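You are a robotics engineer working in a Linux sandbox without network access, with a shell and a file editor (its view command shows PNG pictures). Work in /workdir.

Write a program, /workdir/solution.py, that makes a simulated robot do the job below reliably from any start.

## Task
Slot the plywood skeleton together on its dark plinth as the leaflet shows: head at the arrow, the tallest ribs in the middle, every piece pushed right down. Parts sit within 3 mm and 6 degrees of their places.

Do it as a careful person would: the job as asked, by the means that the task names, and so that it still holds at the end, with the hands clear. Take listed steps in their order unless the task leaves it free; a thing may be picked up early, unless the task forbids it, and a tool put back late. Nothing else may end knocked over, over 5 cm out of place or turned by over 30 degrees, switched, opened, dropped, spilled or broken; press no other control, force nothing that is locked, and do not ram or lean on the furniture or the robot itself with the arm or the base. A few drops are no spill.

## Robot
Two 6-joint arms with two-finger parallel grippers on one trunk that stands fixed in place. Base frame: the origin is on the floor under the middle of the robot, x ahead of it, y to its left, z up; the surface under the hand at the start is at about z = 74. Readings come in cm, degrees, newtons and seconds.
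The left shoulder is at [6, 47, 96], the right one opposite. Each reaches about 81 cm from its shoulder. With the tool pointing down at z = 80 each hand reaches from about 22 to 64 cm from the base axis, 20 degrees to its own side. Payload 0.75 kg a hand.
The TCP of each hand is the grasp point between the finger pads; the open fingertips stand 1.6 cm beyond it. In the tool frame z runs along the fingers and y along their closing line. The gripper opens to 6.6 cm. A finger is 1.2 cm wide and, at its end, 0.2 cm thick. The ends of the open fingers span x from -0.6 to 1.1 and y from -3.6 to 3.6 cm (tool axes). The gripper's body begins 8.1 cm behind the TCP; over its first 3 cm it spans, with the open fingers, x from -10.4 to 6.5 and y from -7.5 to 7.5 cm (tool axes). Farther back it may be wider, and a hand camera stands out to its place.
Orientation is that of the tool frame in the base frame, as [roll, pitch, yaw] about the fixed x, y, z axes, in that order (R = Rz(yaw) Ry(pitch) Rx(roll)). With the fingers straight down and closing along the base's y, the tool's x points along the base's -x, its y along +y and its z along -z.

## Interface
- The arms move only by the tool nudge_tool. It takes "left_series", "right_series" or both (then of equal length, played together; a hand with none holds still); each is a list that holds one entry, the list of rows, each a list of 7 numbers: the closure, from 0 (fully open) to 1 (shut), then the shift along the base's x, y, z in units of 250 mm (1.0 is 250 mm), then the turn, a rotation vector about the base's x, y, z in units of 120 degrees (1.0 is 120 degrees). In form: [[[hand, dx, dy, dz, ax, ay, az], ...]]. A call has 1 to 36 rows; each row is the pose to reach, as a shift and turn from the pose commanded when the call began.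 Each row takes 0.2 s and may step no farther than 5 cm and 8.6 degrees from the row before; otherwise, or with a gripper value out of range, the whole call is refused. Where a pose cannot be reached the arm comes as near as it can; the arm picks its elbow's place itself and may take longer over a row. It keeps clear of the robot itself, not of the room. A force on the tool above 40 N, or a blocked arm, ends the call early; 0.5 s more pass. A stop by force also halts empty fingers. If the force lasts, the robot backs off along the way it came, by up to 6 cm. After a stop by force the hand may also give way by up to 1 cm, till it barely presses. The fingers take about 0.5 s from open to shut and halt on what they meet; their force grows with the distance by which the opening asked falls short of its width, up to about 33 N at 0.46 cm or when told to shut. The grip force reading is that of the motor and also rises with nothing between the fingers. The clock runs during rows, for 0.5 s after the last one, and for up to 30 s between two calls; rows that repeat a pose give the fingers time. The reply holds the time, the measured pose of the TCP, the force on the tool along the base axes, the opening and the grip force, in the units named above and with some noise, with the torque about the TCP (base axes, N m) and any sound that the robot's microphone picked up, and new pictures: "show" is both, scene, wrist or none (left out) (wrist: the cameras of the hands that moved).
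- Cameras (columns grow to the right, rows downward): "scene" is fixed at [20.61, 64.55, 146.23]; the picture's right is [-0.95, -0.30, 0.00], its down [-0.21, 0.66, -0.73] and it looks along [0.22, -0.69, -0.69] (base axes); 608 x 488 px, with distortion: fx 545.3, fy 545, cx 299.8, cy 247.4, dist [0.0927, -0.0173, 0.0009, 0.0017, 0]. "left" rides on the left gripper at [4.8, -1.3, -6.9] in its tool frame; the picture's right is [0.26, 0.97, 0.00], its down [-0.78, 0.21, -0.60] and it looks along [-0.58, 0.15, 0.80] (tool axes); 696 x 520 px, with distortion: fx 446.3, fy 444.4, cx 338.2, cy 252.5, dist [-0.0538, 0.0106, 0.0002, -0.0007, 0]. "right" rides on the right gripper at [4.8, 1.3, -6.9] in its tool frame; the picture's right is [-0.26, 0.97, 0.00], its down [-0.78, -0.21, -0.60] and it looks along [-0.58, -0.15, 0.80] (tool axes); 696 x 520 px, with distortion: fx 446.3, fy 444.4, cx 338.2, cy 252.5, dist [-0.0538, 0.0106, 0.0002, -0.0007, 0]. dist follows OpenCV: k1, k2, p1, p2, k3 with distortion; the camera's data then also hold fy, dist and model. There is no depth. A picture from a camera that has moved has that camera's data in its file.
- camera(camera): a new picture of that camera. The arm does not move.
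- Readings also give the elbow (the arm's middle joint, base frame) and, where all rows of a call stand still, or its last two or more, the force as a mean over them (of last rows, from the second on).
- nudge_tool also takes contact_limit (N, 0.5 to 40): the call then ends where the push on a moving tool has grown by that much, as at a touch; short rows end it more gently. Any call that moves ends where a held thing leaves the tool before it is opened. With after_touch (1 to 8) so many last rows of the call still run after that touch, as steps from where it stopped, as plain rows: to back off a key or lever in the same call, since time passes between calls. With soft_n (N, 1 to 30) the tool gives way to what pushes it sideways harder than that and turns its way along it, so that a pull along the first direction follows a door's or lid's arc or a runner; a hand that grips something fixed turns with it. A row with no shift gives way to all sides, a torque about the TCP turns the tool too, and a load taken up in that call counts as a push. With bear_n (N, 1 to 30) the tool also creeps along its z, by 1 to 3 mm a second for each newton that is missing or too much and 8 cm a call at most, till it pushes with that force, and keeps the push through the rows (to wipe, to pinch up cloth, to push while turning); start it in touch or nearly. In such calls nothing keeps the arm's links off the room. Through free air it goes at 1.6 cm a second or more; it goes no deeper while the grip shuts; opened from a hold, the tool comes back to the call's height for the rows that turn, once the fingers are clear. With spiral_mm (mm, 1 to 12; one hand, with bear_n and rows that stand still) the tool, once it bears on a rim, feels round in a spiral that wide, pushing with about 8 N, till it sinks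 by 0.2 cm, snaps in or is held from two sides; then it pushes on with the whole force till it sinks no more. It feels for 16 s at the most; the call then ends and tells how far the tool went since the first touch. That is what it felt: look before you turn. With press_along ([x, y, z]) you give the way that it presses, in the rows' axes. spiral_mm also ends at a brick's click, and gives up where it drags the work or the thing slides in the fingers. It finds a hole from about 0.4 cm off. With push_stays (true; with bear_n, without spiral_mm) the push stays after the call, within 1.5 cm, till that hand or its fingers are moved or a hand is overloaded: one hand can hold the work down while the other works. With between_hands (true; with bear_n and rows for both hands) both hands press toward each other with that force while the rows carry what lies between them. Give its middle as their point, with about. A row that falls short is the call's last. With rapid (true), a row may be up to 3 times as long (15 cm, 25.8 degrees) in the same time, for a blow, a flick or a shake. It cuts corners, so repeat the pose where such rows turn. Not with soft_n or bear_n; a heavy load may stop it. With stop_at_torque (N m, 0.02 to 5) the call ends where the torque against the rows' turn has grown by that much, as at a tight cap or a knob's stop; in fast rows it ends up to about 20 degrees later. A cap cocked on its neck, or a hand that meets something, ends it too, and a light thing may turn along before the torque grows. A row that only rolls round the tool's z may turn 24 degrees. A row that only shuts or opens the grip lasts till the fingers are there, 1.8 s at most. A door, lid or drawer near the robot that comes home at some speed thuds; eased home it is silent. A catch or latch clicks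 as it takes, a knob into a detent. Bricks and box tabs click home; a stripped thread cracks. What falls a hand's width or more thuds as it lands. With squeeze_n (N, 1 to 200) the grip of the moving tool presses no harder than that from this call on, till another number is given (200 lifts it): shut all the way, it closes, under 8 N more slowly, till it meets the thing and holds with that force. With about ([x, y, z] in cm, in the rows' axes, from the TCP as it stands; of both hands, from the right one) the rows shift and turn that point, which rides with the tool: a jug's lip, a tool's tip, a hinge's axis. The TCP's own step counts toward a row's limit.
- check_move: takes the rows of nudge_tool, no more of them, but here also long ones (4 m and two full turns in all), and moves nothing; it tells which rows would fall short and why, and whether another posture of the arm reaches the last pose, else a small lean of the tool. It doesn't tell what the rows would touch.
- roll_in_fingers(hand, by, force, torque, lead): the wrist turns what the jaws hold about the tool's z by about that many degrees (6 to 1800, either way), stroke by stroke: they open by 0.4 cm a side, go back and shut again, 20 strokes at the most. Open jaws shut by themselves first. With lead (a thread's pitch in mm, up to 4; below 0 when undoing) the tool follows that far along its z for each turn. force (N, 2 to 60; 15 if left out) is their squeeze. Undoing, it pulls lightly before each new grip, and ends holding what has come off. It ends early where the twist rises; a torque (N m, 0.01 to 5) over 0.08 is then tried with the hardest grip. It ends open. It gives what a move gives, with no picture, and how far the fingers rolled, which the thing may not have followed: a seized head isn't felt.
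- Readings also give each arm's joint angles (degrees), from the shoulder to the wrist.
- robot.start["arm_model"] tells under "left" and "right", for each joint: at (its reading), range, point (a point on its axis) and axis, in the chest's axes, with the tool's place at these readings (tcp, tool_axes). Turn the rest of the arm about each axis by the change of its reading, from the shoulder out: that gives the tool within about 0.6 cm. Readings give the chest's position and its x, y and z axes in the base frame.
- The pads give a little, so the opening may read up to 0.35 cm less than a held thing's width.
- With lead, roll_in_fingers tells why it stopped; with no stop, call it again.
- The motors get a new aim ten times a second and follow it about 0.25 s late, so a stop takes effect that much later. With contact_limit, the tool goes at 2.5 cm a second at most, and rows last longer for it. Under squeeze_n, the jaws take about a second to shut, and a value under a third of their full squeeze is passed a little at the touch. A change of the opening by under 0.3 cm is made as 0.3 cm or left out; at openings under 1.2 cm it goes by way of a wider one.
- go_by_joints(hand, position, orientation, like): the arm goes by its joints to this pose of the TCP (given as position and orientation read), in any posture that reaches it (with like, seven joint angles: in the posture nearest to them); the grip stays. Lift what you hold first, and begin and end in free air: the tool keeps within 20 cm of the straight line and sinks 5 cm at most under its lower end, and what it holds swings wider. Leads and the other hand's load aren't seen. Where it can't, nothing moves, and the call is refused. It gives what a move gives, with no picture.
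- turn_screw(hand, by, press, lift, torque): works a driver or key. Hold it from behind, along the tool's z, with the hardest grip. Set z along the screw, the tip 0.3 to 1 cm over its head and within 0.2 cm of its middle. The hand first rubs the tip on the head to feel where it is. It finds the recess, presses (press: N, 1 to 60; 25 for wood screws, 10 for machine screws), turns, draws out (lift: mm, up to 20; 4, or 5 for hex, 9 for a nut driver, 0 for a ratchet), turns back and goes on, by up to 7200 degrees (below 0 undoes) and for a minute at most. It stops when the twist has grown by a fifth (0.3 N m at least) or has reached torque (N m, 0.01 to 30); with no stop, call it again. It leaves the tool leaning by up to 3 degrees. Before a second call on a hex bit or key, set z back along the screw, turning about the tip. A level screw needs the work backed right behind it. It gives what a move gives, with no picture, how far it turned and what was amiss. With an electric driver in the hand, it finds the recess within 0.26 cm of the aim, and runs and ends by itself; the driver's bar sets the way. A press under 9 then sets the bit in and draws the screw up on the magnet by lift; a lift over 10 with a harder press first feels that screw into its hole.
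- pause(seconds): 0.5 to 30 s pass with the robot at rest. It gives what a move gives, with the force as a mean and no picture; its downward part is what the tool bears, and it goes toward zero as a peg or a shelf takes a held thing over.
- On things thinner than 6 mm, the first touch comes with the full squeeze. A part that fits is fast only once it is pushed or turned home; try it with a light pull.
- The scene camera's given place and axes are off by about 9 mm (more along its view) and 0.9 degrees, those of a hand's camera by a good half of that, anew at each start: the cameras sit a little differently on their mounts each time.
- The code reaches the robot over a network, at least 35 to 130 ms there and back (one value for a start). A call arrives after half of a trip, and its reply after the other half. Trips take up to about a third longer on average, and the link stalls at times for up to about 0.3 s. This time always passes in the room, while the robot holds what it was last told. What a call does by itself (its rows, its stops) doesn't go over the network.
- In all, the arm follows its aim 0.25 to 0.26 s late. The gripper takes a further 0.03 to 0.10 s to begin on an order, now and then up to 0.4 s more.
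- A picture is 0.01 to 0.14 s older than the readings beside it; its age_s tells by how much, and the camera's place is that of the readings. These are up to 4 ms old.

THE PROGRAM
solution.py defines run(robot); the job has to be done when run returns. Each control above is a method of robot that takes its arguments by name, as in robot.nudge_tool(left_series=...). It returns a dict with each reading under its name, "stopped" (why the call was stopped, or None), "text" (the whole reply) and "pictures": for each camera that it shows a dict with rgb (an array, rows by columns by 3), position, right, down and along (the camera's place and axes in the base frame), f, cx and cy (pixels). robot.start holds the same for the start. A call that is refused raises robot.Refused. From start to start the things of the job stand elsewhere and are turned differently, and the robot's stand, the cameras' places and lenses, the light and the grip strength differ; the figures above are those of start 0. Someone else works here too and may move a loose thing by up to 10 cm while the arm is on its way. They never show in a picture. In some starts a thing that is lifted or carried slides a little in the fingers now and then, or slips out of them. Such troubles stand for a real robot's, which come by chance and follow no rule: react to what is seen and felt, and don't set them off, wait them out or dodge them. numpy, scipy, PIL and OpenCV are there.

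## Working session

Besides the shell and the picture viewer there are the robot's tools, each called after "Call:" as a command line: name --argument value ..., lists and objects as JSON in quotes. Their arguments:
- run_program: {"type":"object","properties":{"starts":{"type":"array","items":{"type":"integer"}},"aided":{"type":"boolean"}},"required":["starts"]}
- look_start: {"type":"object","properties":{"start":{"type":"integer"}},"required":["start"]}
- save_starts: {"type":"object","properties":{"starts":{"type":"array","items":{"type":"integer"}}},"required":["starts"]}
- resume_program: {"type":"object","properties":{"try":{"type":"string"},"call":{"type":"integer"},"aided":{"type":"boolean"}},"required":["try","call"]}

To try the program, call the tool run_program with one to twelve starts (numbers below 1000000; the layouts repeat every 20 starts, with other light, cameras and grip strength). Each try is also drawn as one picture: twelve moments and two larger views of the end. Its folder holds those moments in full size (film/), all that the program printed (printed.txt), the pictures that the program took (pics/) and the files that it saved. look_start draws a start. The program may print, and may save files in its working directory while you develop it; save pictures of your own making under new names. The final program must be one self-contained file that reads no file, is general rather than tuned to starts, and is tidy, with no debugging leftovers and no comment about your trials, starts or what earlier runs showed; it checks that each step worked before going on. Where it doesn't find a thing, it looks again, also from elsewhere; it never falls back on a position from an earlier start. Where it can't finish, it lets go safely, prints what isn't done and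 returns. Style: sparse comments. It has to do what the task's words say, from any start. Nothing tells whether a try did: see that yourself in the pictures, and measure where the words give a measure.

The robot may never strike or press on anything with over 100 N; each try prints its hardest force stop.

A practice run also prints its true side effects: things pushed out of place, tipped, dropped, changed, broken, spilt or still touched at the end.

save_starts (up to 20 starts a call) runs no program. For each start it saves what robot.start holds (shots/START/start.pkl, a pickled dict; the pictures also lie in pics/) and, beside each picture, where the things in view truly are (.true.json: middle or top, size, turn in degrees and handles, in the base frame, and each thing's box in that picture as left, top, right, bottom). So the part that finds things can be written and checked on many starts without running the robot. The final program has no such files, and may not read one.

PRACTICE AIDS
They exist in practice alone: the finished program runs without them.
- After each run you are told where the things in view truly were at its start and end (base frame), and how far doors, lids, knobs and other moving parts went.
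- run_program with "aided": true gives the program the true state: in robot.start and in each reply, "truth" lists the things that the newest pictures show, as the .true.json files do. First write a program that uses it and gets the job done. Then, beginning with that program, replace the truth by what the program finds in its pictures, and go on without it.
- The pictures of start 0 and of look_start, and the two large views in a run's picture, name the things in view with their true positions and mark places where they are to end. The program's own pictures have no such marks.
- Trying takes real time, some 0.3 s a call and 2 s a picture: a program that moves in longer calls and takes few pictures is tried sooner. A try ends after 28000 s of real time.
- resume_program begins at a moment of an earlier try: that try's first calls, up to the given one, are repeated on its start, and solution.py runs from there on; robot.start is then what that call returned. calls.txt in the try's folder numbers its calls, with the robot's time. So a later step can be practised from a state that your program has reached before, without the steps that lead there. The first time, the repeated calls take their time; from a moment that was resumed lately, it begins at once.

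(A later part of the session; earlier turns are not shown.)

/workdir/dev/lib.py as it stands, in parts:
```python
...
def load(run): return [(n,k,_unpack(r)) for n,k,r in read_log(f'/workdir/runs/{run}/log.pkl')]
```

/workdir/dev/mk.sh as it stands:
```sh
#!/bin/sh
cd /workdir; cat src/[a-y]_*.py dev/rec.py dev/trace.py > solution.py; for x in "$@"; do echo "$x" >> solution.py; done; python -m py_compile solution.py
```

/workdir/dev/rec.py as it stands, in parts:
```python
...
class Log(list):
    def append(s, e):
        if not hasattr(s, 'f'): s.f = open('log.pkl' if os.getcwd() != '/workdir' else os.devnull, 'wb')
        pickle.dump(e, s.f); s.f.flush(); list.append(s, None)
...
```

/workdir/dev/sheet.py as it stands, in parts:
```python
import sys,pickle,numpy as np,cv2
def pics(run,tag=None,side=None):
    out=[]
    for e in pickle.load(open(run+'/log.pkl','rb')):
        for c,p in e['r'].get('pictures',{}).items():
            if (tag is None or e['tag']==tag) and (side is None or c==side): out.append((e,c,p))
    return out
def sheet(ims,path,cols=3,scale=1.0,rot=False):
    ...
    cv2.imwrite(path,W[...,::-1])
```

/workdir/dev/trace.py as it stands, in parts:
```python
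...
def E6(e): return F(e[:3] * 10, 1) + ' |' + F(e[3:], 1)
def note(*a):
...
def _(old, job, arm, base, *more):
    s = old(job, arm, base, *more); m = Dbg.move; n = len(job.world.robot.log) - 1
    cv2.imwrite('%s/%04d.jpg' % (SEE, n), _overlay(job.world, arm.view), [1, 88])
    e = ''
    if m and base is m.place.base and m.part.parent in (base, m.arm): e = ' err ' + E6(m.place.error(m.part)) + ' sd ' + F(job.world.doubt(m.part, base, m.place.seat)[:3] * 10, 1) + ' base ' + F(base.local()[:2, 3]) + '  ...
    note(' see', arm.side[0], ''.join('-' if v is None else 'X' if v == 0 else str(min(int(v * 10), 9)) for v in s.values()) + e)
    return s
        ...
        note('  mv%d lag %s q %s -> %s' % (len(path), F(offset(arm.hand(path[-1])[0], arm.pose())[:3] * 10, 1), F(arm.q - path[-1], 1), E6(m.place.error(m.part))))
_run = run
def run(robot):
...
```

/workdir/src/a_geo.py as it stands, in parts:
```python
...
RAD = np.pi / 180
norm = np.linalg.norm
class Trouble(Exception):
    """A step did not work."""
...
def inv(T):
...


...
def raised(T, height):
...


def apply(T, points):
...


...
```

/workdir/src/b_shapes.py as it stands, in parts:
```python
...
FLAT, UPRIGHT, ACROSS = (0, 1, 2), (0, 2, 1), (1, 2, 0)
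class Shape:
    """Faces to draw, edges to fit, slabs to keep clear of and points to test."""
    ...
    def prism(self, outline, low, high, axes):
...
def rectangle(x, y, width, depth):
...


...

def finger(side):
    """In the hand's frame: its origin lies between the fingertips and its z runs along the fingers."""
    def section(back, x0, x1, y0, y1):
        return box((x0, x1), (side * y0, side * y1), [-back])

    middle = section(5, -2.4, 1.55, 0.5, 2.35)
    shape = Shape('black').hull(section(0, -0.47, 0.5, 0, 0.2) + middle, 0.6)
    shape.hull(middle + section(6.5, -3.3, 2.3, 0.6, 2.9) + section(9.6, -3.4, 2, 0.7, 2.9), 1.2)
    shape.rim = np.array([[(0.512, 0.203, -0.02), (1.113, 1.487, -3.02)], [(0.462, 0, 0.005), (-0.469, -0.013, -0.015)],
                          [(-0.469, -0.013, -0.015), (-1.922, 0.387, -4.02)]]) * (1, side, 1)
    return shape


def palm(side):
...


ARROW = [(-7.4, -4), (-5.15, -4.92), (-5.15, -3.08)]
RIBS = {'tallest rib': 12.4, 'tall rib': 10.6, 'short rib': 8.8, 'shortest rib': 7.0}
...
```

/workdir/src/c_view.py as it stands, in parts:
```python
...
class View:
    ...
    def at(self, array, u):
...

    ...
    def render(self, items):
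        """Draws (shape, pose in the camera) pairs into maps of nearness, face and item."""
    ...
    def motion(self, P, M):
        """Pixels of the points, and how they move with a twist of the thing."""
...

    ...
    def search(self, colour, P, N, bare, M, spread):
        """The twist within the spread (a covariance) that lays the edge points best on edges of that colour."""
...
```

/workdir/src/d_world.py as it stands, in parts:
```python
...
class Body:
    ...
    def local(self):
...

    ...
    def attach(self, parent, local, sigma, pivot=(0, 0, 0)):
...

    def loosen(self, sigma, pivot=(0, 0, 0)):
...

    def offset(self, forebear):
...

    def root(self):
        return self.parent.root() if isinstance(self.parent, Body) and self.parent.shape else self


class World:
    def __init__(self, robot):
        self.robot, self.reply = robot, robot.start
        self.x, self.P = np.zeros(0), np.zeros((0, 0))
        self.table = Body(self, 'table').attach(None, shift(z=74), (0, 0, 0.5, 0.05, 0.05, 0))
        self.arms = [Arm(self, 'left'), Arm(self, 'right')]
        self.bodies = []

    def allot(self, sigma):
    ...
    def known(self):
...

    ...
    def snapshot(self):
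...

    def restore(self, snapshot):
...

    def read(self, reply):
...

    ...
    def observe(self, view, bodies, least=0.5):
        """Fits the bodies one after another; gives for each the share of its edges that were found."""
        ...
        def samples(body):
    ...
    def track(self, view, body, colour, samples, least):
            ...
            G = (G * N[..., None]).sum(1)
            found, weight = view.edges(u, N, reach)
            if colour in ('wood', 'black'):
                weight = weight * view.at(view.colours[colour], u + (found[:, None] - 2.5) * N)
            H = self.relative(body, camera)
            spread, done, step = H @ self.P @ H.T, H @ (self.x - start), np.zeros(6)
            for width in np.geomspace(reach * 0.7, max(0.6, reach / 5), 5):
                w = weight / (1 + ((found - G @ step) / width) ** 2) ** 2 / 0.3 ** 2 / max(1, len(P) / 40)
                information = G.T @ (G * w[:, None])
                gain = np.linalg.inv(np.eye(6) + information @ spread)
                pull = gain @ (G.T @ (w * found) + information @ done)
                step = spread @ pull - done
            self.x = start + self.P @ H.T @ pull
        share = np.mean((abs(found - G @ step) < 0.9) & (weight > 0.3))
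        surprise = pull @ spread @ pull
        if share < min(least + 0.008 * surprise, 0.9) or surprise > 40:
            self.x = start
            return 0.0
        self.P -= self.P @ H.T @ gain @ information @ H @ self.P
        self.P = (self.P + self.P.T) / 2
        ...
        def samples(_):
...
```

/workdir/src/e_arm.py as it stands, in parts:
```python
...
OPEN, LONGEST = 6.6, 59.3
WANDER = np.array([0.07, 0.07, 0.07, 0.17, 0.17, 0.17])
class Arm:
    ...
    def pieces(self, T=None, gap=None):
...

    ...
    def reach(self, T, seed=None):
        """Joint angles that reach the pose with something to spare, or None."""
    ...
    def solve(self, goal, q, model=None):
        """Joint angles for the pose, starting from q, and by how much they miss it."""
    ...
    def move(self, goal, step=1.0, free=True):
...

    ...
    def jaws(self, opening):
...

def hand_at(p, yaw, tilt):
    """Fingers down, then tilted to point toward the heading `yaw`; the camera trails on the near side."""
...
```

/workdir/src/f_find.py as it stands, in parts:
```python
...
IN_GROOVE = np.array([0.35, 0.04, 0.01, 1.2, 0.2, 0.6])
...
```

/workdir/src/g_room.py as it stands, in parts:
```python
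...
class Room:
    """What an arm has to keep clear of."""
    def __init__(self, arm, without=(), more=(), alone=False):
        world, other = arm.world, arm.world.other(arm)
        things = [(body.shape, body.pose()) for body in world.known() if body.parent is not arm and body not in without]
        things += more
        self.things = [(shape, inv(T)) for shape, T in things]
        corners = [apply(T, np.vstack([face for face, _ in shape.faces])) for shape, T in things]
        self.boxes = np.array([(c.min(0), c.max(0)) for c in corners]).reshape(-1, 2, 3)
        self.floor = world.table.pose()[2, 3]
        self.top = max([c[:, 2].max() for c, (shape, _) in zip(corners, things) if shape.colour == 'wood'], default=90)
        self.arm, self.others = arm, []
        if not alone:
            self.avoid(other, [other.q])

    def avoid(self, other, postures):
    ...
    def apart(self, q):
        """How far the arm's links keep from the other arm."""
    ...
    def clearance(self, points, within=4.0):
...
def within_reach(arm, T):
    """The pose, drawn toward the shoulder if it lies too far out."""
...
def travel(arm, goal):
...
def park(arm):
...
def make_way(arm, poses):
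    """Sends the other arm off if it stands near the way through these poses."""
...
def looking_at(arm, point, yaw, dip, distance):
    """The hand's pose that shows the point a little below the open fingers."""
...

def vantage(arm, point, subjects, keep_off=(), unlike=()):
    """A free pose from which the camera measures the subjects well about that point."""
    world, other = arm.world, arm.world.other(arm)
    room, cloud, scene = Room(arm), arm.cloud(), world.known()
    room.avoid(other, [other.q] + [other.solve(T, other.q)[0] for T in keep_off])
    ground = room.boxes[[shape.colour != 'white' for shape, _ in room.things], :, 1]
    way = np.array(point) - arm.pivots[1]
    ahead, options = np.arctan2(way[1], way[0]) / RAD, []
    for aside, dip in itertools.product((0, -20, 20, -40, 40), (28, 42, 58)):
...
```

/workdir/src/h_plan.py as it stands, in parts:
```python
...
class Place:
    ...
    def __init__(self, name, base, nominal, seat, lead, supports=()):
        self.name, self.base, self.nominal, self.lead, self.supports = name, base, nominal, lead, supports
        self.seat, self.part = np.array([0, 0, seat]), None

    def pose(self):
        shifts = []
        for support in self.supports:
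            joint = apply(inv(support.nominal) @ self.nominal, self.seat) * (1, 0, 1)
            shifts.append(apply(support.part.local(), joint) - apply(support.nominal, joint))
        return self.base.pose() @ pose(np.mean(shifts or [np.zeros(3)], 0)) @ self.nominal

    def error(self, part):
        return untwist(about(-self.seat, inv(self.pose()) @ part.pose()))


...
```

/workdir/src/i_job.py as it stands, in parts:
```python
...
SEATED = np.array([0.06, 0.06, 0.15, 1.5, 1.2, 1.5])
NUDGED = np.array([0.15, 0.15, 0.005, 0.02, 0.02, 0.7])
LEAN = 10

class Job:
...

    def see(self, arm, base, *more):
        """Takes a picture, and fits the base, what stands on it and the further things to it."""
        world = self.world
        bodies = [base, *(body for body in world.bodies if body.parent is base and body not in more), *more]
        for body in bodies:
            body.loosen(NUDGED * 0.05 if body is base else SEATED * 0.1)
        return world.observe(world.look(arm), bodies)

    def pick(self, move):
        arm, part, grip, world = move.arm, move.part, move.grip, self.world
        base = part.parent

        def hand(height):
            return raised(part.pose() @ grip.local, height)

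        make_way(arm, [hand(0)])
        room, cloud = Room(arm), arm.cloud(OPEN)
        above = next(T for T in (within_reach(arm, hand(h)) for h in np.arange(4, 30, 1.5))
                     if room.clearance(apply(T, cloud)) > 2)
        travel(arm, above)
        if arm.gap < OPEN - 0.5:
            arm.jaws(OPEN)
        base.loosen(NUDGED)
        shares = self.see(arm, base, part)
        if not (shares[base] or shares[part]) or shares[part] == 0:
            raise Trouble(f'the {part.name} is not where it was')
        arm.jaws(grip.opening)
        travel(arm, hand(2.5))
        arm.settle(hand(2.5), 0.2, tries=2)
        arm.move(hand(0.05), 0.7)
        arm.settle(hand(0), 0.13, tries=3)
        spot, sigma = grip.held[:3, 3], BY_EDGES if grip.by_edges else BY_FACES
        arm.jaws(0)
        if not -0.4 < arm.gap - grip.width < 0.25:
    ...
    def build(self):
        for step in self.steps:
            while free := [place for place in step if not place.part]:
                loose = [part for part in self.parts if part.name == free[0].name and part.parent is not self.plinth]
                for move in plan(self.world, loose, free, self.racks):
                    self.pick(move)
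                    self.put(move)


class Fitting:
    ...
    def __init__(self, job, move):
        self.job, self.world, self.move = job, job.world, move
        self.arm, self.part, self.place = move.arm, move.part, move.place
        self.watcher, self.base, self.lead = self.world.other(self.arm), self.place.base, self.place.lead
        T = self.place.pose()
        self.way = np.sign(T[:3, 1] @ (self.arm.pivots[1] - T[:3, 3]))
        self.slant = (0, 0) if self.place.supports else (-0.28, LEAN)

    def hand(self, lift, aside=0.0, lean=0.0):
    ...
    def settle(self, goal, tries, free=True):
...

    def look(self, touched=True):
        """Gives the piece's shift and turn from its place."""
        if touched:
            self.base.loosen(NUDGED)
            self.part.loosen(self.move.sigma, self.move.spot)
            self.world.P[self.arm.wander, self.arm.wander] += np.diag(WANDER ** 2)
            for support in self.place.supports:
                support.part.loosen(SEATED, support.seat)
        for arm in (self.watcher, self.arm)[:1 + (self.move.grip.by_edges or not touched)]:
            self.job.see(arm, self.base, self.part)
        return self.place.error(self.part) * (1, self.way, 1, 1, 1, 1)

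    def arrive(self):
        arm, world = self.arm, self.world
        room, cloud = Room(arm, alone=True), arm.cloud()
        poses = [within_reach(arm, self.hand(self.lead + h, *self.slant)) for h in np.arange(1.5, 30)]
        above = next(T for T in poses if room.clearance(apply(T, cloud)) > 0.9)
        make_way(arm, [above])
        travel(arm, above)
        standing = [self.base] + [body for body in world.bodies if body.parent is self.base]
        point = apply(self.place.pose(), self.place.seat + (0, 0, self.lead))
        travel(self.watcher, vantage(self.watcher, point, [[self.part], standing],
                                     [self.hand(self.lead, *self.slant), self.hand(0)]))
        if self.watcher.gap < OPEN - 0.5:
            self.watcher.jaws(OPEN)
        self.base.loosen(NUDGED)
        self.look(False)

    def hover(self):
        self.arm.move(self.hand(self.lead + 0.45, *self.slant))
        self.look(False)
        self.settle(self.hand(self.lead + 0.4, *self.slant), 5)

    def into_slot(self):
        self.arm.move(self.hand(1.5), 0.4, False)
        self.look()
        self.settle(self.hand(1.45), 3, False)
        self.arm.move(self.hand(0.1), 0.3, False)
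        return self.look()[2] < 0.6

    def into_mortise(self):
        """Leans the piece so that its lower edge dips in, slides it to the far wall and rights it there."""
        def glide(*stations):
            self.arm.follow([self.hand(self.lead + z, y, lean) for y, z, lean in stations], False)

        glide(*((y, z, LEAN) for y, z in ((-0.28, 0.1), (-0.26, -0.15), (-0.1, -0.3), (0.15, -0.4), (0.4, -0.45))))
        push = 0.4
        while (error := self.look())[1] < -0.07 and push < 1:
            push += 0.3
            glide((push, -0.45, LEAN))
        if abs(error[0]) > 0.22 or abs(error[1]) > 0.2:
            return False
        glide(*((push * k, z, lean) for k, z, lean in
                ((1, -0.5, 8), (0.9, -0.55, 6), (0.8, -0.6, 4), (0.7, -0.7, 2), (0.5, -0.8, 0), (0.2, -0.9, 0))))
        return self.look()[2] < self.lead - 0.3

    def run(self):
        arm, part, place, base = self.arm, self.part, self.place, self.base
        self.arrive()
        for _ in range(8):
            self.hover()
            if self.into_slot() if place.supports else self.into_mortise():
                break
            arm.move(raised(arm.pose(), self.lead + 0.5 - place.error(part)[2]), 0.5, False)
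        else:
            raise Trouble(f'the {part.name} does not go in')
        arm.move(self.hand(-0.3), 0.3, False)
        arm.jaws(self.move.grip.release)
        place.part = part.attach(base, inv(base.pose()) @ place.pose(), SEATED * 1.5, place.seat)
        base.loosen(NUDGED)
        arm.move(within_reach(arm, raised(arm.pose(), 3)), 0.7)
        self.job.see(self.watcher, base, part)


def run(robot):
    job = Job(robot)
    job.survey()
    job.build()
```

Call:
run_program --starts '[7]' --aided true

```text
start 7: the program ran to its end; ended at 3 s after 20 calls; force stops 0; side effects: none; picture: runs/012_start7/film.png
truly, at the start (base frame, cm): dark plinth middle [42.2, 5.4, 74.7], turned -97.0 degrees; pair of legs middle [28.3, 11.6, 78.0], turned -90.0 degrees; pair of legs middle [27.4, -3.0, 78.0], turned -93.0 degrees; backbone middle [55.4, 12.6, 77.0], turned -104.0 degrees; shortest rib middle [28.5, 29.6, 78.0], turned -90.0 degrees; short rib middle [26.7, -17.4, 78.9], turned -93.0 degrees; tall rib middle [28.4, 18.8, 79.8], turned -90.0 degrees; tallest rib middle [28.5, 36.8, 80.7], turned -90.0 degrees; tallest rib middle [27.0, -10.2, 80.7], turned -93.0 degrees; tall rib middle [26.5, -21.0, 79.8], turned -93.0 degrees; short rib middle [28.4, 22.4, 78.9], turned -90.0 degrees; shortest rib middle [28.4, 15.2, 78.0], turned -90.0 degrees; tail bone middle [28.5, 33.2, 76.5], turned -90.0 degrees; tail bone middle [26.9, -13.8, 76.5], turned -93.0 degrees; neck crosspiece middle [27.2, -6.6, 75.9], turned -93.0 degrees; skull half middle [28.4, 26.0, 76.3], turned 0.0 degrees
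truly, at the end (base frame, cm): dark plinth middle [42.2, 5.4, 74.7], turned -97.0 degrees; pair of legs middle [28.3, 11.6, 78.0], turned -90.0 degrees; pair of legs middle [27.4, -3.0, 78.0], turned -93.0 degrees; backbone middle [55.4, 12.6, 77.0], turned -104.0 degrees; shortest rib middle [28.5, 29.6, 78.0], turned -90.0 degrees; short rib middle [26.7, -17.4, 78.9], turned -93.0 degrees; tall rib middle [28.4, 18.8, 79.8], turned -90.0 degrees; tallest rib middle [28.5, 36.8, 80.7], turned -90.0 degrees; tallest rib middle [27.0, -10.2, 80.7], turned -93.0 degrees; tall rib middle [26.5, -21.0, 79.8], turned -93.0 degrees; short rib middle [28.4, 22.4, 78.9], turned -90.0 degrees; shortest rib middle [28.4, 15.2, 78.0], turned -90.0 degrees; tail bone middle [28.5, 33.2, 76.5], turned -90.0 degrees; tail bone middle [26.9, -13.8, 76.5], turned -93.0 degrees; neck crosspiece middle [27.2, -6.6, 75.9], turned -93.0 degrees; skull half middle [28.4, 26.0, 76.3], turned 0.0 degrees
left hand would fall short: row 16, 17, 18, 19, 20, 21, 22, 23, 24, 25, 26, 27, 28, 29, 30, 31, 32, 33 (row 16: the arm would meet the robot's body; short by 1.2 cm and 0.0 degrees; no clear posture reaches the last pose from here)
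```

```bash
cd /workdir && cat > /tmp/p.py <<'E'
import pickle,re,glob
exec(''.join(open(f).read() for f in sorted(glob.glob('src/[a-e]_*.py'))))
P=palm(1).points
for y,z,yaw,tilt,xs,t in pickle.load(open('runs/012_start7/probe.pkl','rb')):
    m=re.search(r'\(row (\d+): ([^;]*); short by ([\d.]+) cm',t)
    if not m: print(y,z,yaw,tilt,t[:80]); continue
    x=xs[int(m[1])-1]+float(m[3]); C=apply(hand_at((x,y,z),yaw,tilt),P)
    print(y,z,yaw,tilt,m[2][-22:],'x %.1f'%x,'min x',C[C[:,0].argmin()].round(1),[ '%d:%.1f'%(h,C[C[:,2]<h,0].min()) for h in (84,88,92,96,100) if (C[:,2]<h).any()])
E
python /tmp/p.py; python - <<'E'
import pickle
s=pickle.load(open('/workdir/shots/7/start.pkl','rb')); print(s.keys()); print(s['arm_model']['left']['point'])
E
```

```text
14 78 0 0  meet the robot's body x 19.2 min x [13.  13.8 88.4] ['88:13.0', '92:13.0', '96:13.0', '100:13.0']
14 78 0 15  meet the robot's body x 21.1 min x [12.4 13.8 86.4] ['88:12.4', '92:12.4', '96:12.4', '100:12.4']
14 78 0 30  meet the robot's body x 27.2 min x [14.  11.8 96.9] ['84:16.6', '88:16.6', '92:16.6', '96:14.8', '100:14.0']
14 80 0 45  meet the robot's body x 29.0 min x [11.3 11.8 94.8] ['84:17.3', '88:17.3', '92:14.9', '96:11.3', '100:11.3']
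14 84 0 30 every row is in reach
14 88 0 30 every row is in reach
14 92 0 30 every row is in reach
14 96 0 30 every row is in reach
14 100 0 30 every row is in reach
14 88 0 0 every row is in reach
14 94 0 0 every row is in reach
0 78 0 30 uld meet the other arm x 48.9 min x [35.7 -2.2 96.9] ['84:38.3', '88:38.3', '92:38.3', '96:36.5', '100:35.7']
30 78 0 30  meet the robot's body x 27.1 min x [13.9 27.8 96.9] ['84:16.5', '88:16.5', '92:16.5', '96:14.7', '100:13.9']
14 78 -90 0  meet the robot's body x 23.4 min x [15.9 10.1 91. ] ['88:15.9', '92:15.9', '96:15.9', '100:15.9']
14 78 -90 30  meet the robot's body x 23.6 min x [16.1 17.1 91.2] ['84:21.1', '88:16.1', '92:16.1', '96:16.1', '100:16.1']
14 78 -45 30  meet the robot's body x 25.7 min x [14.5 14.6 88.2] ['84:16.5', '88:14.9', '92:14.5', '96:14.5', '100:14.5']
24 84 -90 20 every row is in reach
14 82 0 55  meet the robot's body x 29.3 min x [ 9.3 11.8 93.6] ['84:17.2', '88:17.2', '92:12.0', '96:9.3', '100:9.3']
40 84 -45 20  meet the robot's body x 20.8 min x [11.  39.2 95.5] ['92:12.4', '96:11.0', '100:11.0']
44 92 -90 0  meet the robot's body x 15.9 min x [  8.4  40.1 105. ] []
dict_keys(['stopped', 'text', 'time_s', 'left_position', 'left_orientation', 'left_contact_force', 'left_moment', 'left_finger_gap', 'left_grasp_force', 'left_joint angles', 'left_elbow', 'right_position', 'right_orientation', 'right_contact_force', 'right_moment', 'right_finger_gap', 'right_grasp_force', 'right_joint angles', 'right_elbow', 'chest position', 'chest axes', 'pictures', 'arm_model'])
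[[6.0, 47.0, -4.8], [6.0, 47.0, 0.0], [6.0, 47.0, 0.0], [11.33, 44.06, 29.97], [28.3, 34.69, 25.02], [36.78, 30.01, 22.54], [36.7, 30.06, 12.07]]
```

```bash
cd /workdir; ls runs/011_start0; python dev/cs.py 1.1 2 011_start0 118 246; cat dev/synth.py dev/lib.py dev/cs.py
```

```text
calls.txt
film
film.png
log.pkl
pics
printed.txt
see
solution.py
trace.txt
exec(open('/workdir/dev/lib.py').read())
import json
ORDER=[['pair of legs','shortest rib','tall rib','short rib','skull half','shortest rib','tail bone','tallest rib'],['pair of legs','neck crosspiece','tallest rib','tail bone','short rib','tall rib','skull half']]
def synth(n):
    class Rb: start=pickle.load(open(f'/workdir/shots/{n}/start.pkl','rb'))
    w=World(Rb);T={}
    for f in glob.glob(f'/workdir/shots/{n}/pics/*.true.json'):
        d=json.load(open(f))
        for t in (d if isinstance(d,list) else d.get('things',d.get('truth'))): T[(t['name'],tuple(t['centre']))]=t
    T=list(T.values());get=lambda n:[t for t in T if t['name']==n];Z=np.full(6,.01)
    on=lambda t,yaw:shift(*t['centre'][:2])@turn(z=yaw)
    t=get('dark plinth')[0];pl=w.add('plinth',plinth()).attach(w.table,on(t,t['yaw']),Z)
    t=get('backbone')[0];ho=w.add('holder',holder()).attach(w.table,on(t,t['yaw'])@shift(-1.2),Z);parts=[w.add('backbone',SHAPES['backbone']).attach(ho,shift(z=1.2),Z)]
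    w.add('leaflet',leaflet()).attach(w.table,ho.local()@shift(0,4.5)@turn(z=90),Z)
    racks=[]
    for t,names,s in zip(sorted(get('pair of legs'),key=lambda t:-t['centre'][1]),ORDER,(1,-1)):
        r=w.add('rack',rack(len(names))).attach(w.table,on(t,t['yaw']+90)@shift(0,s*(len(names)-1)*1.8),Z);racks.append(r)
        for nm,y in zip(names,r.shape.grooves[::s]): parts.append(w.add(nm,SHAPES[nm]).attach(r,shift(1.15*(nm=='skull half'),y,.5),Z))
    for a in w.arms: w.look(a,Rb.start['pictures'][a.side])
    return w,pl,racks,parts
def show(m):
    L=m.grip.local;return '%s%s(%.0f,%.0f)t%.0f%s=%.1f'%(m.arm.side[0].upper(),'e' if m.grip.by_edges else 'f',L[0,3],L[2,3],np.arccos(-L[2,2])/RAD,'l%.0f'%(np.arcsin(L[1,2])/RAD) if abs(L[1,2])>.01 and not m.grip.by_edges else '',m.cost)
if __name__=='__main__':
  for n in map(int,sys.argv[1:]):
    w,pl,racks,parts=synth(n);out=[];t0=time.time()
    for step in leaflet_steps(pl):
        while free:=[p for p in step if not p.part]:
            cand=[p for p in parts if p.name==free[0].name and p.parent is not pl]
            try: ms=plan(w,cand,free,racks)
            except Trouble as e: out.append('FAIL');m=Move(None,cand[0],None,free[0],None,0)
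            else: out.append('>'.join(map(show,ms)));m=ms[-1]
            m.place.part=m.part.attach(pl,m.place.nominal,np.full(6,.01))
    print(n,'%.0fs'%(time.time()-t0),' '.join(out),flush=True)
import glob,pickle,sys,time
exec(''.join(open(f).read() for f in sorted(glob.glob('/workdir/src/[a-y]_*.py'))),globals())
sys.path.insert(0,'/workdir/dev')
from sheet import sheet
np.set_printoptions(precision=2,suppress=True,linewidth=170)
def overlay(world,view,scale=1.0,crop=None,bodies=None,gamma=.75):
    scene=world.known();world.draw(view,scene);C=inv(view.arm.camera.pose())
    im=cv2.resize((255*(view.rgb/255.)**gamma).astype(np.uint8),None,fx=scale,fy=scale,interpolation=cv2.INTER_CUBIC if scale>1 else cv2.INTER_AREA);U=[]
    for i,b in enumerate(scene):
        M=C@b.pose();P=view.samples(b.shape,M,i,3/min(scale,1))[0];u=view.pixels(apply(M,P))
        for x,y in np.round((u+.5)*scale-.5).astype(int): im[y,x]=(0,255,255) if b.shape.colour=='wood' else (255,0,255)
        if crop is not None and b in crop:U.append(u*scale)
    if U and len(np.vstack(U)):
        U=np.vstack(U);a=np.maximum(U.min(0)-30,0).astype(int);b=(U.max(0)+30).astype(int);im=im[a[1]:b[1],a[0]:b[0]]
    return np.ascontiguousarray(im[::-1,::-1])
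exec(open('/workdir/dev/rec.py').read(),globals())
def load(run): return [(n,k,_unpack(r)) for n,k,r in read_log(f'/workdir/runs/{run}/log.pkl')]
# contact sheet of see-overlays: cs.py run scale cols n1 n2 ...
import sys,cv2,numpy as np,glob
sys.path.insert(0,'/workdir/dev');from sheet import sheet
ims=[]
for a in sys.argv[3:]:
    if '_' in a or a=='tmp': run=a;continue
    n,*c=a.split(':');im=cv2.imread(('/workdir/tmp/see/%04d.jpg'%int(n)) if run=='tmp' else '/workdir/runs/%s/see/%04d.jpg'%(run,int(n)))[...,::-1].copy()
    if c: x,y,z=map(float,c);w,h=int(696/z),int(520/z);x=int(np.clip(x-w/2,0,696-w));y=int(np.clip(y-h/2,0,520-h));im=cv2.resize(im[y:y+h,x:x+w],(696,520),interpolation=cv2.INTER_CUBIC)
    cv2.putText(im,n,(5,25),0,.9,(255,255,0),2);ims.append(im)
sheet(ims,'/workdir/tmp/a.png',int(sys.argv[2]),float(sys.argv[1]))
```

View /workdir/tmp/a.png

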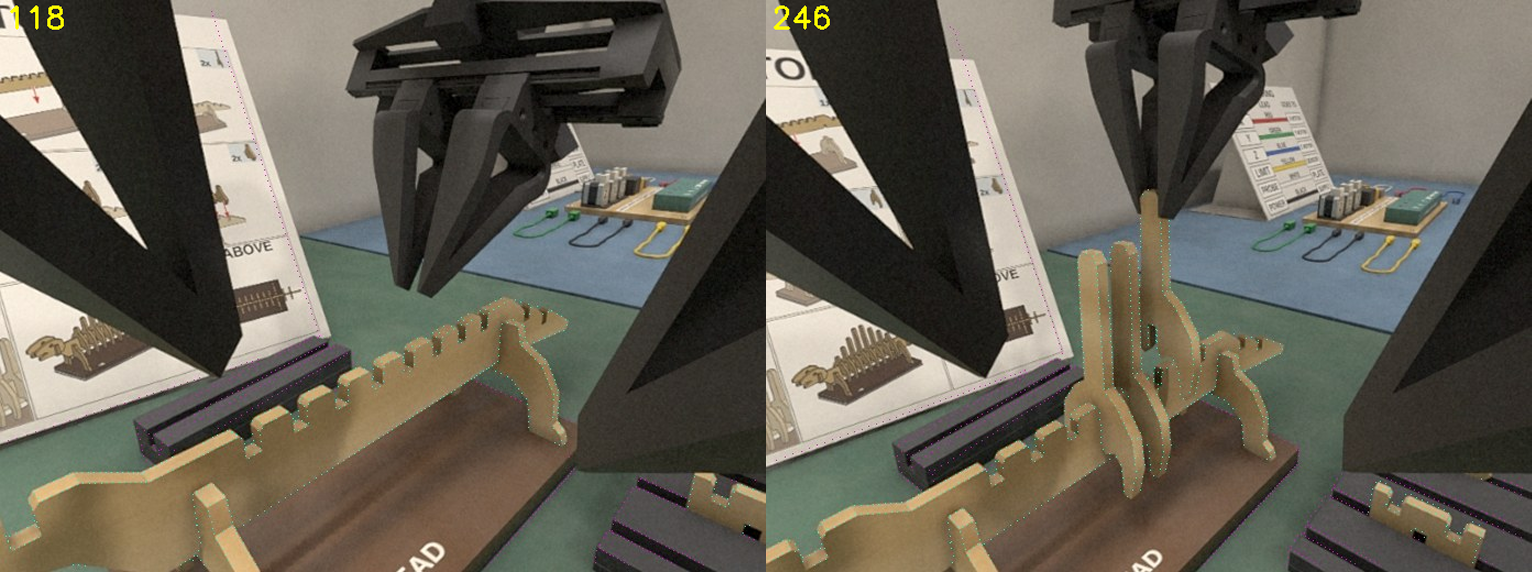

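```bash
cd /workdir && cp -r src /workdir/tmp/src011 && python - <<'E'
import re
def sub(f,a,b,n=1):
    s=open(f).read(); assert s.count(a)>=1,(f,a); open(f,'w').write(s.replace(a,b) if n==0 else s.replace(a,b,n))
# trunk
sub('src/b_shapes.py','''def finger(side):''','''def trunk():
    shape = Shape('black').prism(rectangle(0, 0, 36, 120), 60, 85.3, FLAT)
    return shape.prism(rectangle(6, 47, 17, 19), 85, 100, FLAT).prism(rectangle(6, -47, 17, 19), 85, 100, FLAT)


def finger(side):''')
sub('src/b_shapes.py','''ARROW = [''','''TRUNK = trunk()
ARROW = [''')
sub('src/g_room.py','things += more\n','things += [*more, (TRUNK, np.eye(4))]\n')
# nuisance
sub('src/d_world.py','''                information = G.T @ (G * w[:, None])
                gain = np.linalg.inv(np.eye(6) + information @ spread)
                pull = gain @ (G.T @ (w * found) + information @ done)
''','''                weighted = without_swell(G, w, bare).T
                information = weighted @ G
                gain = np.linalg.inv(np.eye(6) + information @ spread)
                pull = gain @ (weighted @ found + information @ done)
''')
sub('src/d_world.py','''class World:''','''def without_swell(G, weight, bare):
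    """The weighted rows, less what a blur that swells or shrinks the outline could explain."""
    rim = weight * bare
    return G * weight[:, None] - np.outer(rim, rim @ G) / (rim.sum() + 1 / 0.2 ** 2)


class World:''')
sub('src/d_world.py','''    def root(self):
        return self.parent.root() if isinstance(self.parent, Body) and self.parent.shape else self
''','''    def root(self):
        return self.parent.root() if isinstance(self.parent, Body) and self.parent.shape else self

    def family(self):
        return [self] + [kin for body in self.world.bodies if body.parent is self for kin in body.family()]
''')
s=open('src/g_room.py').read()
s=s[:s.index('def vantage')]+'''def vantage(arm, frame, subjects, keep_off=(), unlike=()):
    """A free pose from which the camera measures the subjects well at the frame, above all along its y.

    The other hand is to pass the poses `keep_off`, and is taken to stand at the first of them.
    """
    world, other, point = arm.world, arm.world.other(arm), frame[:3, 3]
    room, cloud, scene = Room(arm), arm.cloud(), world.known()
    room.avoid(other, [other.q] + [other.solve(T, other.q)[0] for T in keep_off])
    ground = room.boxes[[shape.colour in ('grey', 'brown', 'wood') for shape, _ in room.things], :, 1]
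    way = point - arm.pivots[1]
    ahead, options = np.arctan2(way[1], way[0]) / RAD, []
    for aside, dip in itertools.product(range(-60, 61, 20), (28, 42, 58)):
        for distance in (15, 18, 22, 27, 33):
            T = looking_at(arm, point, ahead + aside, dip, distance)
            P = apply(T, cloud)
            unknown = (P[:, 1] < ground.min()) | (P[:, 1] > ground.max())
            if P[unknown, 2].min(initial=999) > room.floor + 13 and room.clearance(P, 2.1) > 2 and \\
                    (q := arm.reach(T)) is not None and room.apart(q) > 2:
                options.append(T)
                break
    stand = next(iter(keep_off), other.pose())
    poses = [stand @ body.local() if body.parent is other else body.pose() for body in scene]
    items = [(body.shape, T) for body, T in zip(scene, poses)] + other.pieces(stand)
    wooden = np.array([shape.colour == 'wood' for shape, _ in items] + [False] * 4)

    def doubt(T):
        to_camera, view, total = inv(T @ arm.camera.local()), arm.view, 0
        view.render([(shape, to_camera @ M) for shape, M in items + arm.pieces(T)])
        for group in subjects:
            information = np.diag(np.repeat((10.0, 0.2), 3))
            for i in map(scene.index, group):
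                P, N, bare = view.samples(items[i][0], to_camera @ poses[i], i, real=False)
                if len(P) >= 20:
                    u, G = view.motion(apply(inv(frame) @ poses[i], P), to_camera @ frame)
                    G, weight = (G * N[..., None]).sum(1), np.where(wooden[view.at(view.item, u + 2 * N)], 0.2, 1)
                    information += without_swell(G, weight * 4 / max(1, len(P) / 100), bare).T @ G
            total += np.diag(np.linalg.inv(information)) @ (0.3, 1, 0.3, 0.001, 0.001, 0.001)
        return total * (1 + 8 * any(norm(offset(T, old)[3:]) < 25 for old in unlike))

    if not options:
        raise Trouble(f'the {arm.side} camera finds no place to look from')
    return min(options, key=doubt)


'''
open('src/g_room.py','w').write(s)
sub('src/h_plan.py','''        self.seat, self.part = np.array([0, 0, seat]), None
''','''        self.seat, self.part = np.array([0, 0, seat]), None
        self.overhangs = bool(supports) and abs(nominal[0, 3]) > 9
''')
sub('src/h_plan.py','''            shifts.append(apply(support.part.local(), joint) - apply(support.nominal, joint))''','''            shifts.append(apply(support.part.offset(self.base), joint) - apply(support.nominal, joint))''')
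E
cat > /tmp/edit.py <<'E'
s=open('/workdir/src/i_job.py').read()
a=s.index('    def see(self, arm, base');b=s.index('    def pick(self')
s=s[:a]+'''    def see(self, arm, base, part=None, doubt=None):
        """Takes a picture and fits the base with what stands on it, and then the piece, more loosely if need be."""
        world, view = self.world, self.world.look(arm)
        bodies = [body for body in base.family() if body is not part] + [part] * bool(part)
        for body in bodies:
            body.loosen(NUDGED * 0.05 if body is base else SEATED * 0.1)
        shares = world.observe(view, bodies)
        for factor in (1, 3) if doubt else ():
            if shares[part] == 0:
                before = world.snapshot()
                part.loosen(doubt[0] * factor, doubt[1])
                shares.update(world.observe(view, [part], 0.65))
                if not shares[part]:
                    world.restore(before)
        return shares

'''+s[b:]
s=s.replace('''        base.loosen(NUDGED)
        shares = self.see(arm, base, part)
''','''        base.loosen(NUDGED)
        part.loosen(IN_GROOVE * (0.3, 1, 1, 1, 1, 1))
        shares = self.see(arm, base, part, (SEATED * 1.5, (0, 0, 0)))
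''')
s=s.replace("part.parent is not self.plinth]","part.root() is not self.plinth]")
a=s.index('    def look(self, touched');b=s.index('    def into_mortise')
s=s[:a]+'''    def look(self, touched=True):
        """Gives the piece's shift and turn from its place."""
        if touched:
            self.base.loosen(NUDGED)
            self.part.loosen(self.move.sigma, self.move.spot)
            self.world.P[self.arm.wander, self.arm.wander] += np.diag(WANDER ** 2)
            for support in self.place.supports:
                support.part.loosen(SEATED, support.seat)
            if self.place.overhangs:
                self.job.parts[0].loosen(TIPPED, (9 * np.sign(self.place.nominal[0, 3]), 0, -4))
        for arm in [self.arm] * (self.move.grip.by_edges or not touched) + [self.watcher]:
            self.job.see(arm, self.base, self.part, (self.move.sigma * 2, self.move.spot))
        return self.place.error(self.part) * (1, self.way, 1, 1, 1, 1)

    def arrive(self):
        arm = self.arm
        room, cloud = Room(arm, alone=True), arm.cloud()
        poses = [within_reach(arm, self.hand(self.lead + h, *self.slant)) for h in np.arange(1.5, 30)]
        above = next(T for T in poses if room.clearance(apply(T, cloud)) > 0.9)
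        make_way(arm, [above])
        travel(arm, above)

    def watch(self):
        """Brings the other camera to a place that it has not had yet."""
        frame = self.place.pose() @ pose(self.place.seat + (0, 0, min(self.lead, 1)))
        poses = [self.hand(min(self.lead, 1.5), *self.slant), self.hand(self.lead, *self.slant), self.hand(0)]
        self.vantages.append(vantage(self.watcher, frame, [[self.part], self.base.family()], poses, self.vantages))
        travel(self.watcher, self.vantages[-1])
        if self.watcher.gap < OPEN - 0.5:
            self.watcher.jaws(OPEN)
        self.base.loosen(NUDGED)
        self.look(False)

    def hover(self):
        self.arm.move(self.hand(self.lead + 0.45, *self.slant))
        self.look(False)
        self.settle(self.hand(self.lead + 0.4, *self.slant), 5)

    def sunk(self):
        """How far the joint has been pressed down, tipping the skeleton."""
        return (inv(self.place.pose()) @ self.base.pose() @ self.place.nominal)[2, 3]

    def into_slot(self, aside):
        self.arm.move(self.hand(1.7), 0.4, False)
        self.look()
        self.settle(self.hand(1.6, aside), 3, False)
        if not self.place.overhangs:
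            self.arm.move(self.hand(0.1, aside), 0.3, False)
            return self.look()[2] < 0.6
        level = self.sunk()
        for lift in (1.15, 0.95, 0.7, 0.45, 0.2):
            self.arm.move(self.hand(lift, aside * (lift > 0.8)), 0.2, False)
            error = self.look()
            if self.sunk() > level + 0.1:
                break
        return error[2] < 0.6

'''+s[b:]
a=s.index('    def run(self):');b=s.index('def run(robot)')
s=s[:a]+'''    def run(self):
        arm, part, place, base = self.arm, self.part, self.place, self.base
        self.arrive()
        for attempt, aside in enumerate((0, 0, 0.2, -0.2, 0, 0.3, -0.3, 0)):
            if attempt in (0, 1, 4):
                self.watch()
            self.hover()
            if self.into_slot(aside) if place.supports else self.into_mortise():
                break
            arm.move(raised(arm.pose(), self.lead + 0.5 - place.error(part)[2]), 0.5, False)
        else:
            raise Trouble(f'the {part.name} does not go in')
        if not place.overhangs:
            arm.move(self.hand(-0.3), 0.3, False)
        arm.jaws(self.move.grip.release)
        place.seat_part(part)
        base.loosen(NUDGED)
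        arm.move(within_reach(arm, raised(arm.pose(), 3)), 0.7)
        self.job.see(self.watcher, base, part, (SEATED * 2, place.seat))


'''+s[b:]
s=s.replace('''        self.slant = (0, 0) if''','''        self.vantages = []
        self.slant = (0, 0) if''')
s=s.replace('''    job.build()
''','''    job.build()
    for arm in job.world.arms:
        park(arm)
''')
s=s.replace('LEAN = 10','TIPPED = np.array([0.01, 0.01, 0.01, 0.3, 1.2, 0.3])\nLEAN = 10')
open('/workdir/src/i_job.py','w').write(s)
s=open('/workdir/src/h_plan.py').read()
s=s.replace('''    def error(self, part):''','''    def seat_part(self, part):
        """Takes the piece to sit here. From the backbone on, the skeleton's pieces go with one another."""
        parent = self.supports[0].part if len(self.supports) == 1 else self.base
        self.part = part.attach(parent, inv(parent.pose()) @ self.pose(), SEATED * 1.5, self.seat)
        for legs in self.supports if len(self.supports) == 2 else ():
            legs.part.attach(part, inv(part.pose()) @ legs.part.pose(), SEATED, legs.seat + (0, 0, 5.5))

    def error(self, part):''')
open('/workdir/src/h_plan.py','w').write(s)
s=open('/workdir/dev/trace.py').read()
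s=s.replace("m.part.parent in (base, m.arm): e = ' err ' + E6(m.place.error(m.part))","(m.part.root() is base or m.part.parent is m.arm): e = ' err ' + E6(m.place.error(m.part)) + (' sunk %.1f' % (10 * (inv(m.place.pose()) @ base.pose() @ m.place.nominal)[2, 3]) if m.place.overhangs else '')")
s=s.replace("_run = run","""_vantage = vantage
def vantage(arm, frame, *a, **k):
    T = _vantage(arm, frame, *a, **k); C = T @ arm.camera.local(); d = frame[:3, 3] - C[:3, 3]
    note(' vantage yaw %.0f dip %.0f dist %.0f' % (np.arctan2(d[1], d[0]) / RAD, -np.arcsin(d[2] / norm(d)) / RAD, norm(d))); return T
_run = run""")
open('/workdir/dev/trace.py','w').write(s)
E
python /tmp/edit.py && dev/mk.sh && sed -i 's/p.parent is not pl\]/p.root() is not pl]/' dev/synth.py && (python dev/synth.py 3 7 10 11 12 13 15 16 17 18 & python dev/synth.py 0 1 2 4 5 6 8 9 14 19; wait) 2>&1 | cut -c1-400
```

```text
0 5s Rf(0,4)t0=0.1 Lf(0,4)t20=0.4 Rf(2,2)t30l5=1.7 Re(0,11)t20=0.3 Le(0,11)t40=1.5 Re(0,9)t15=0.2 Re(0,9)t25=0.7 Re(0,7)t10=0.2 Re(0,7)t25=0.9 Rf(-2,4)t30=2.1 Lf(-2,4)t30=2.1 Rf(0,3)t0=0.4 Lf(0,3)t0=0.2>Rf(0,3)t5=0.6 Le(0,1)t25=1.7 Lf(-1,2)t10=0.6 Rf(-0,3)t5=0.3>Lf(-1,2)t15=0.8
3 7s Lf(0,4)t0=0.2 Rf(0,4)t10=0.2 Lf(-2,2)t25l5=1.6 Le(0,11)t10=0.1 Le(0,11)t20=0.4 Le(0,9)t5=0.1 Re(0,9)t25=0.6 Le(0,7)t0=0.1 Re(0,7)t20=0.4 Lf(2,4)t35=2.9 Lf(2,4)t30=3.0 Rf(0,3)t5=0.4 Lf(0,3)t5=0.3>Rf(0,3)t5=0.7 Le(0,1)t5=0.6 Lf(-1,2)t5=0.5 Rf(-0,3)t0=0.3>Lf(-1,2)t5=0.5
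7 5s Lf(0,4)t5=0.1 Lf(0,4)t20=0.6 Lf(0,2)t20=0.7 Le(0,11)t10=0.2 Le(0,11)t20=0.4 Le(0,9)t5=0.2 Re(0,9)t25=0.4 Le(0,7)t0=0.2 Re(0,7)t20=0.3 Lf(2,4)t30=2.9 Lf(2,4)t30=3.1 Rf(0,3)t0=0.5 Lf(0,3)t25=2.7 Le(0,1)t5=0.7 Lf(-1,2)t5=0.5 Rf(-0,3)t0=0.3>Lf(-1,2)t5=0.6
1 8s Rf(0,4)t0=0.1 Rf(0,4)t15=0.4 Rf(2,2)t30=0.8 Re(0,11)t5=0.2 Le(0,11)t40=1.0 Re(0,9)t0=0.2 Re(0,9)t10=0.2 Re(0,7)t0=0.2 Re(0,7)t10=0.3 Rf(2,4)t30=3.0 Lf(0,6)t5=0.9>Rf(2,4)t30=3.2 Rf(0,3)t0=0.3 Lf(0,3)t0=0.3>Rf(0,3)t0=0.6 Re(0,1)t25=1.4 Lf(-1,2)t5=0.5 Rf(-1,2)t25=2.4
10 6s Rf(0,4)t0=0.1 Rf(0,4)t45=1.7 Rf(2,2)t30=1.1 Re(0,11)t20=0.4 Re(0,11)t40=1.5 Re(0,9)t15=0.3 Re(0,9)t25=0.8 Re(0,7)t10=0.2 Re(0,7)t25=0.9 Rf(-2,4)t30=2.1 Lf(-2,4)t35=2.1 Rf(0,3)t0=0.4 Lf(0,3)t5=0.2>Rf(0,3)t0=0.6 Re(0,1)t0=0.2>Le(0,1)t15=1.1 Lf(-1,2)t15=0.7 Rf(-0,3)t0=0.2>Lf(-1,2)t15=1.0
2 10s Rf(0,4)t10=0.1 Lf(0,4)t25=0.8 Rf(4,2)t33l15=7.2 Re(0,11)t35=1.0 Le(0,11)t45=1.7 Re(0,9)t30=0.7 Re(0,9)t35=1.6 Re(0,7)t25=0.6 Re(0,7)t40=2.0 Rf(-2,4)t30=2.1 Lf(-2,4)t35=2.1 Rf(0,3)t5=0.3 Lf(0,3)t5=0.2>Rf(0,3)t5=0.7 Re(0,1)t0=0.3>Le(0,1)t15=1.0 Lf(-1,2)t15=0.6 Rf(-0,3)t5=0.2>Lf(-1,2)t15=0.9
11 8s Rf(0,4)t0=0.1 Rf(0,4)t20=0.4 Lf(-6,2)t40l5=2.9 Re(0,11)t10=0.3 Le(0,11)t50=1.9 Re(0,9)t5=0.3 Re(0,9)t15=0.4 Re(0,7)t5=0.3 Re(0,7)t15=0.5 Rf(-2,4)t30=2.0 Lf(0,6)t0=0.8>Rf(-2,4)t30=2.1 Rf(0,3)t0=0.4 Lf(0,3)t0=0.2>Rf(0,3)t5=0.6 Re(0,1)t25=1.6 Lf(-1,2)t15=0.7 Rf(-1,2)t30=2.7
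4 11s Lf(0,4)t0=0.1 Lf(0,4)t20=0.5 Lf(-2,2)t30=1.3 Le(0,11)t15=0.3 Le(0,11)t15=0.4 Le(0,9)t10=0.3 Le(0,9)t40=1.5 Le(0,7)t5=0.2 Le(0,7)t25=1.0 Lf(-2,4)t30=2.0 Lf(0,6)t0=0.8>Rf(-2,4)t45=3.2 Rf(0,3)t20=1.4 Lf(0,3)t0=0.2>Rf(0,3)t25=2.0 Le(0,1)t0=0.5 Lf(-1,2)t5=0.6 Rf(-0,3)t5=0.2>Lf(-1,2)t5=0.6
5 9s Rf(0,4)t0=0.2 Lf(0,4)t10=0.3 Lf(-4,2)t30=1.4 Re(0,11)t15=0.3 Le(0,11)t30=0.7 Re(0,9)t10=0.2 Le(0,9)t25=0.5 Re(0,7)t5=0.2 Le(0,7)t20=0.3 Lf(-2,4)t30=2.3 Lf(0,6)t15=1.3>Rf(2,4)t30=3.0 Rf(0,3)t0=0.4 Lf(0,3)t15=0.6>Rf(0,3)t0=0.6 Le(0,1)t15=1.0 Lf(-1,2)t5=0.6 Rf(-1,2)t35=2.9
6 5s Rf(0,4)t5=0.1 Lf(0,4)t20=0.4 Lf(-4,2)t45l5=2.7 Re(0,11)t25=0.7 Le(0,11)t40=1.1 Re(0,9)t20=0.5 Re(0,9)t25=1.1 Re(0,7)t15=0.4 Le(0,7)t30=0.7 Rf(-2,4)t30=2.1 Lf(-2,4)t35=2.1 Rf(0,3)t0=0.4 Lf(0,3)t5=0.2>Rf(0,3)t5=0.6 Le(0,1)t25=1.7 Lf(-1,2)t5=0.4 Rf(-0,3)t5=0.3>Lf(-1,2)t10=0.5
12 23s Rf(0,4)t0=0.1 Lf(0,4)t0=0.2 Lf(-2,2)t30=0.8 Le(0,11)t20=0.3 Re(0,11)t25=0.5 Le(0,9)t15=0.2 Re(0,9)t20=0.4 Le(0,7)t10=0.2 Re(0,7)t15=0.3 Lf(0,6)t0=0.9>Rf(2,4)t30=3.3 Lf(0,6)t0=0.9>Rf(-2,4)t20=3.4 Rf(0,3)t0=0.4 Lf(0,3)t0=0.3>Rf(0,3)t0=0.6 Le(0,1)t20=1.1 Lf(-1,2)t5=0.4 Rf(-0,3)t0=0.3>Lf(-1,2)t5=0.4
13 4s Lf(0,4)t0=0.1 Rf(0,4)t25=0.7 Lf(-2,2)t30l5=1.6 Le(0,11)t20=0.5 Le(0,11)t25=0.6 Le(0,9)t15=0.4 Re(0,9)t40=1.0 Le(0,7)t10=0.3 Re(0,7)t35=0.8 Lf(-2,4)t30=2.1 Lf(-2,4)t30=2.1 Rf(0,3)t5=0.7 Lf(0,3)t30=2.2 Le(0,1)t5=0.6 Lf(-1,2)t5=0.6 Rf(-0,3)t5=0.3>Lf(-1,2)t5=0.6
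15 6s Rf(0,4)t0=0.1 Rf(0,4)t30=1.0 Rf(2,2)t30=1.2 Re(0,11)t15=0.3 Le(0,11)t45=1.7 Re(0,9)t10=0.2 Re(0,9)t20=0.6 Re(0,7)t5=0.2 Re(0,7)t20=0.7 Rf(-2,4)t30=2.1 Lf(-2,4)t35=2.2 Rf(0,3)t0=0.4 Lf(0,3)t0=0.3>Rf(0,3)t5=0.7 Le(0,1)t30=2.0 Lf(-1,2)t15=0.6 Rf(-0,3)t5=0.2>Lf(-1,2)t15=0.9
16 8s Rf(0,4)t0=0.2 Lf(0,4)t10=0.2 Rf(2,2)t35=1.2 Re(0,11)t10=0.2 Le(0,11)t30=1.0 Re(0,9)t5=0.1 Le(0,9)t30=0.7 Re(0,7)t0=0.1 Le(0,7)t25=0.5 Lf(2,4)t30=2.9 Lf(2,4)t45=3.8 Rf(0,3)t0=0.4 Lf(0,3)t10=0.4>Rf(0,3)t0=0.7 Le(0,1)t10=0.8 Lf(-1,2)t5=0.5 Rf(-0,3)t0=0.3>Lf(-1,2)t10=0.6
8 23s Lf(0,4)t0=0.1 Rf(0,4)t10=0.3 Lf(-2,2)t30=1.0 Le(0,11)t15=0.3 Le(0,11)t15=0.3 Le(0,9)t10=0.2 Re(0,9)t25=0.6 Le(0,7)t5=0.2 Re(0,7)t20=0.4 FAIL FAIL Rf(0,3)t0=0.5 Lf(0,3)t0=0.3>Rf(0,3)t5=0.7 Le(0,1)t0=0.4 Lf(-1,2)t5=0.6 Rf(-0,3)t0=0.2>Lf(-1,2)t5=0.6
17 5s Lf(0,4)t0=0.1 Rf(0,4)t20=0.5 Lf(-2,2)t25=0.8 Le(0,11)t25=0.5 Re(0,11)t25=0.5 Re(0,9)t20=0.3 Le(0,9)t20=0.3 Re(0,7)t15=0.2 Le(0,7)t15=0.2 Lf(-2,4)t25=2.2 Lf(2,4)t35=3.1 Rf(0,3)t0=0.4 Lf(0,3)t0=0.3>Rf(0,3)t0=0.6 Le(0,1)t0=0.5 Lf(-1,2)t5=0.5 Rf(-0,3)t0=0.3>Lf(-1,2)t5=0.5
9 4s Rf(0,4)t0=0.1 Rf(0,4)t20=0.5 Rf(2,2)t30=1.1 Re(0,11)t5=0.2 Re(0,11)t60=2.8 Re(0,9)t0=0.2 Re(0,9)t15=0.3 Re(0,7)t0=0.2 Re(0,7)t20=0.6 Rf(-2,4)t30=2.1 Lf(-2,4)t40=2.9 Rf(0,3)t0=0.4 Lf(0,3)t0=0.2>Rf(0,3)t5=0.6 Re(0,1)t25=1.5 Lf(-0,3)t30=1.5 Rf(-1,2)t30=2.7
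18 5s Lf(0,4)t5=0.1 Rf(0,4)t25=0.9 Lf(-4,2)t35l5=2.3 Re(0,11)t30=0.8 Le(0,11)t30=0.8 Re(0,9)t25=0.6 Le(0,9)t25=0.6 Re(0,7)t20=0.4 Le(0,7)t20=0.5 Lf(-2,4)t30=2.1 Lf(-2,4)t35=2.4 Rf(0,3)t0=0.4 Lf(0,3)t0=0.2>Rf(0,3)t5=0.7 Le(0,1)t5=0.6 Lf(-1,2)t5=0.6 Rf(-0,3)t5=0.2>Lf(-1,2)t10=0.6
14 8s Rf(0,4)t5=0.1 Lf(0,4)t20=0.3 Lf(-2,2)t35l5=1.9 Re(0,11)t25=0.5 Le(0,11)t40=1.2 Re(0,9)t20=0.4 Le(0,9)t35=0.9 Re(0,7)t15=0.3 Le(0,7)t30=0.7 Lf(-2,4)t30=2.1 Lf(0,6)t0=0.8>Rf(-2,4)t35=2.1 Rf(0,3)t0=0.4 Lf(0,3)t0=0.2>Rf(0,3)t10=1.2 Le(0,1)t30=1.9 Lf(-1,2)t5=0.5 Rf(-0,3)t15=0.7>Lf(-1,2)t10=0.6
19 9s Rf(0,4)t0=0.1 Rf(0,4)t15=0.6 Rf(2,2)t25=0.7 Re(0,11)t10=0.2 Le(0,11)t30=0.7 Re(0,9)t5=0.2 Re(0,9)t15=0.3 Re(0,7)t0=0.2 Le(0,7)t20=0.3 Lf(2,4)t30=2.8 FAIL Rf(0,3)t0=0.3 Lf(0,3)t0=0.3>Rf(0,3)t0=0.6 Re(0,1)t25=1.7 Lf(-1,2)t5=0.5 Rf(-0,3)t0=0.2>Lf(-1,2)t5=0.5
```

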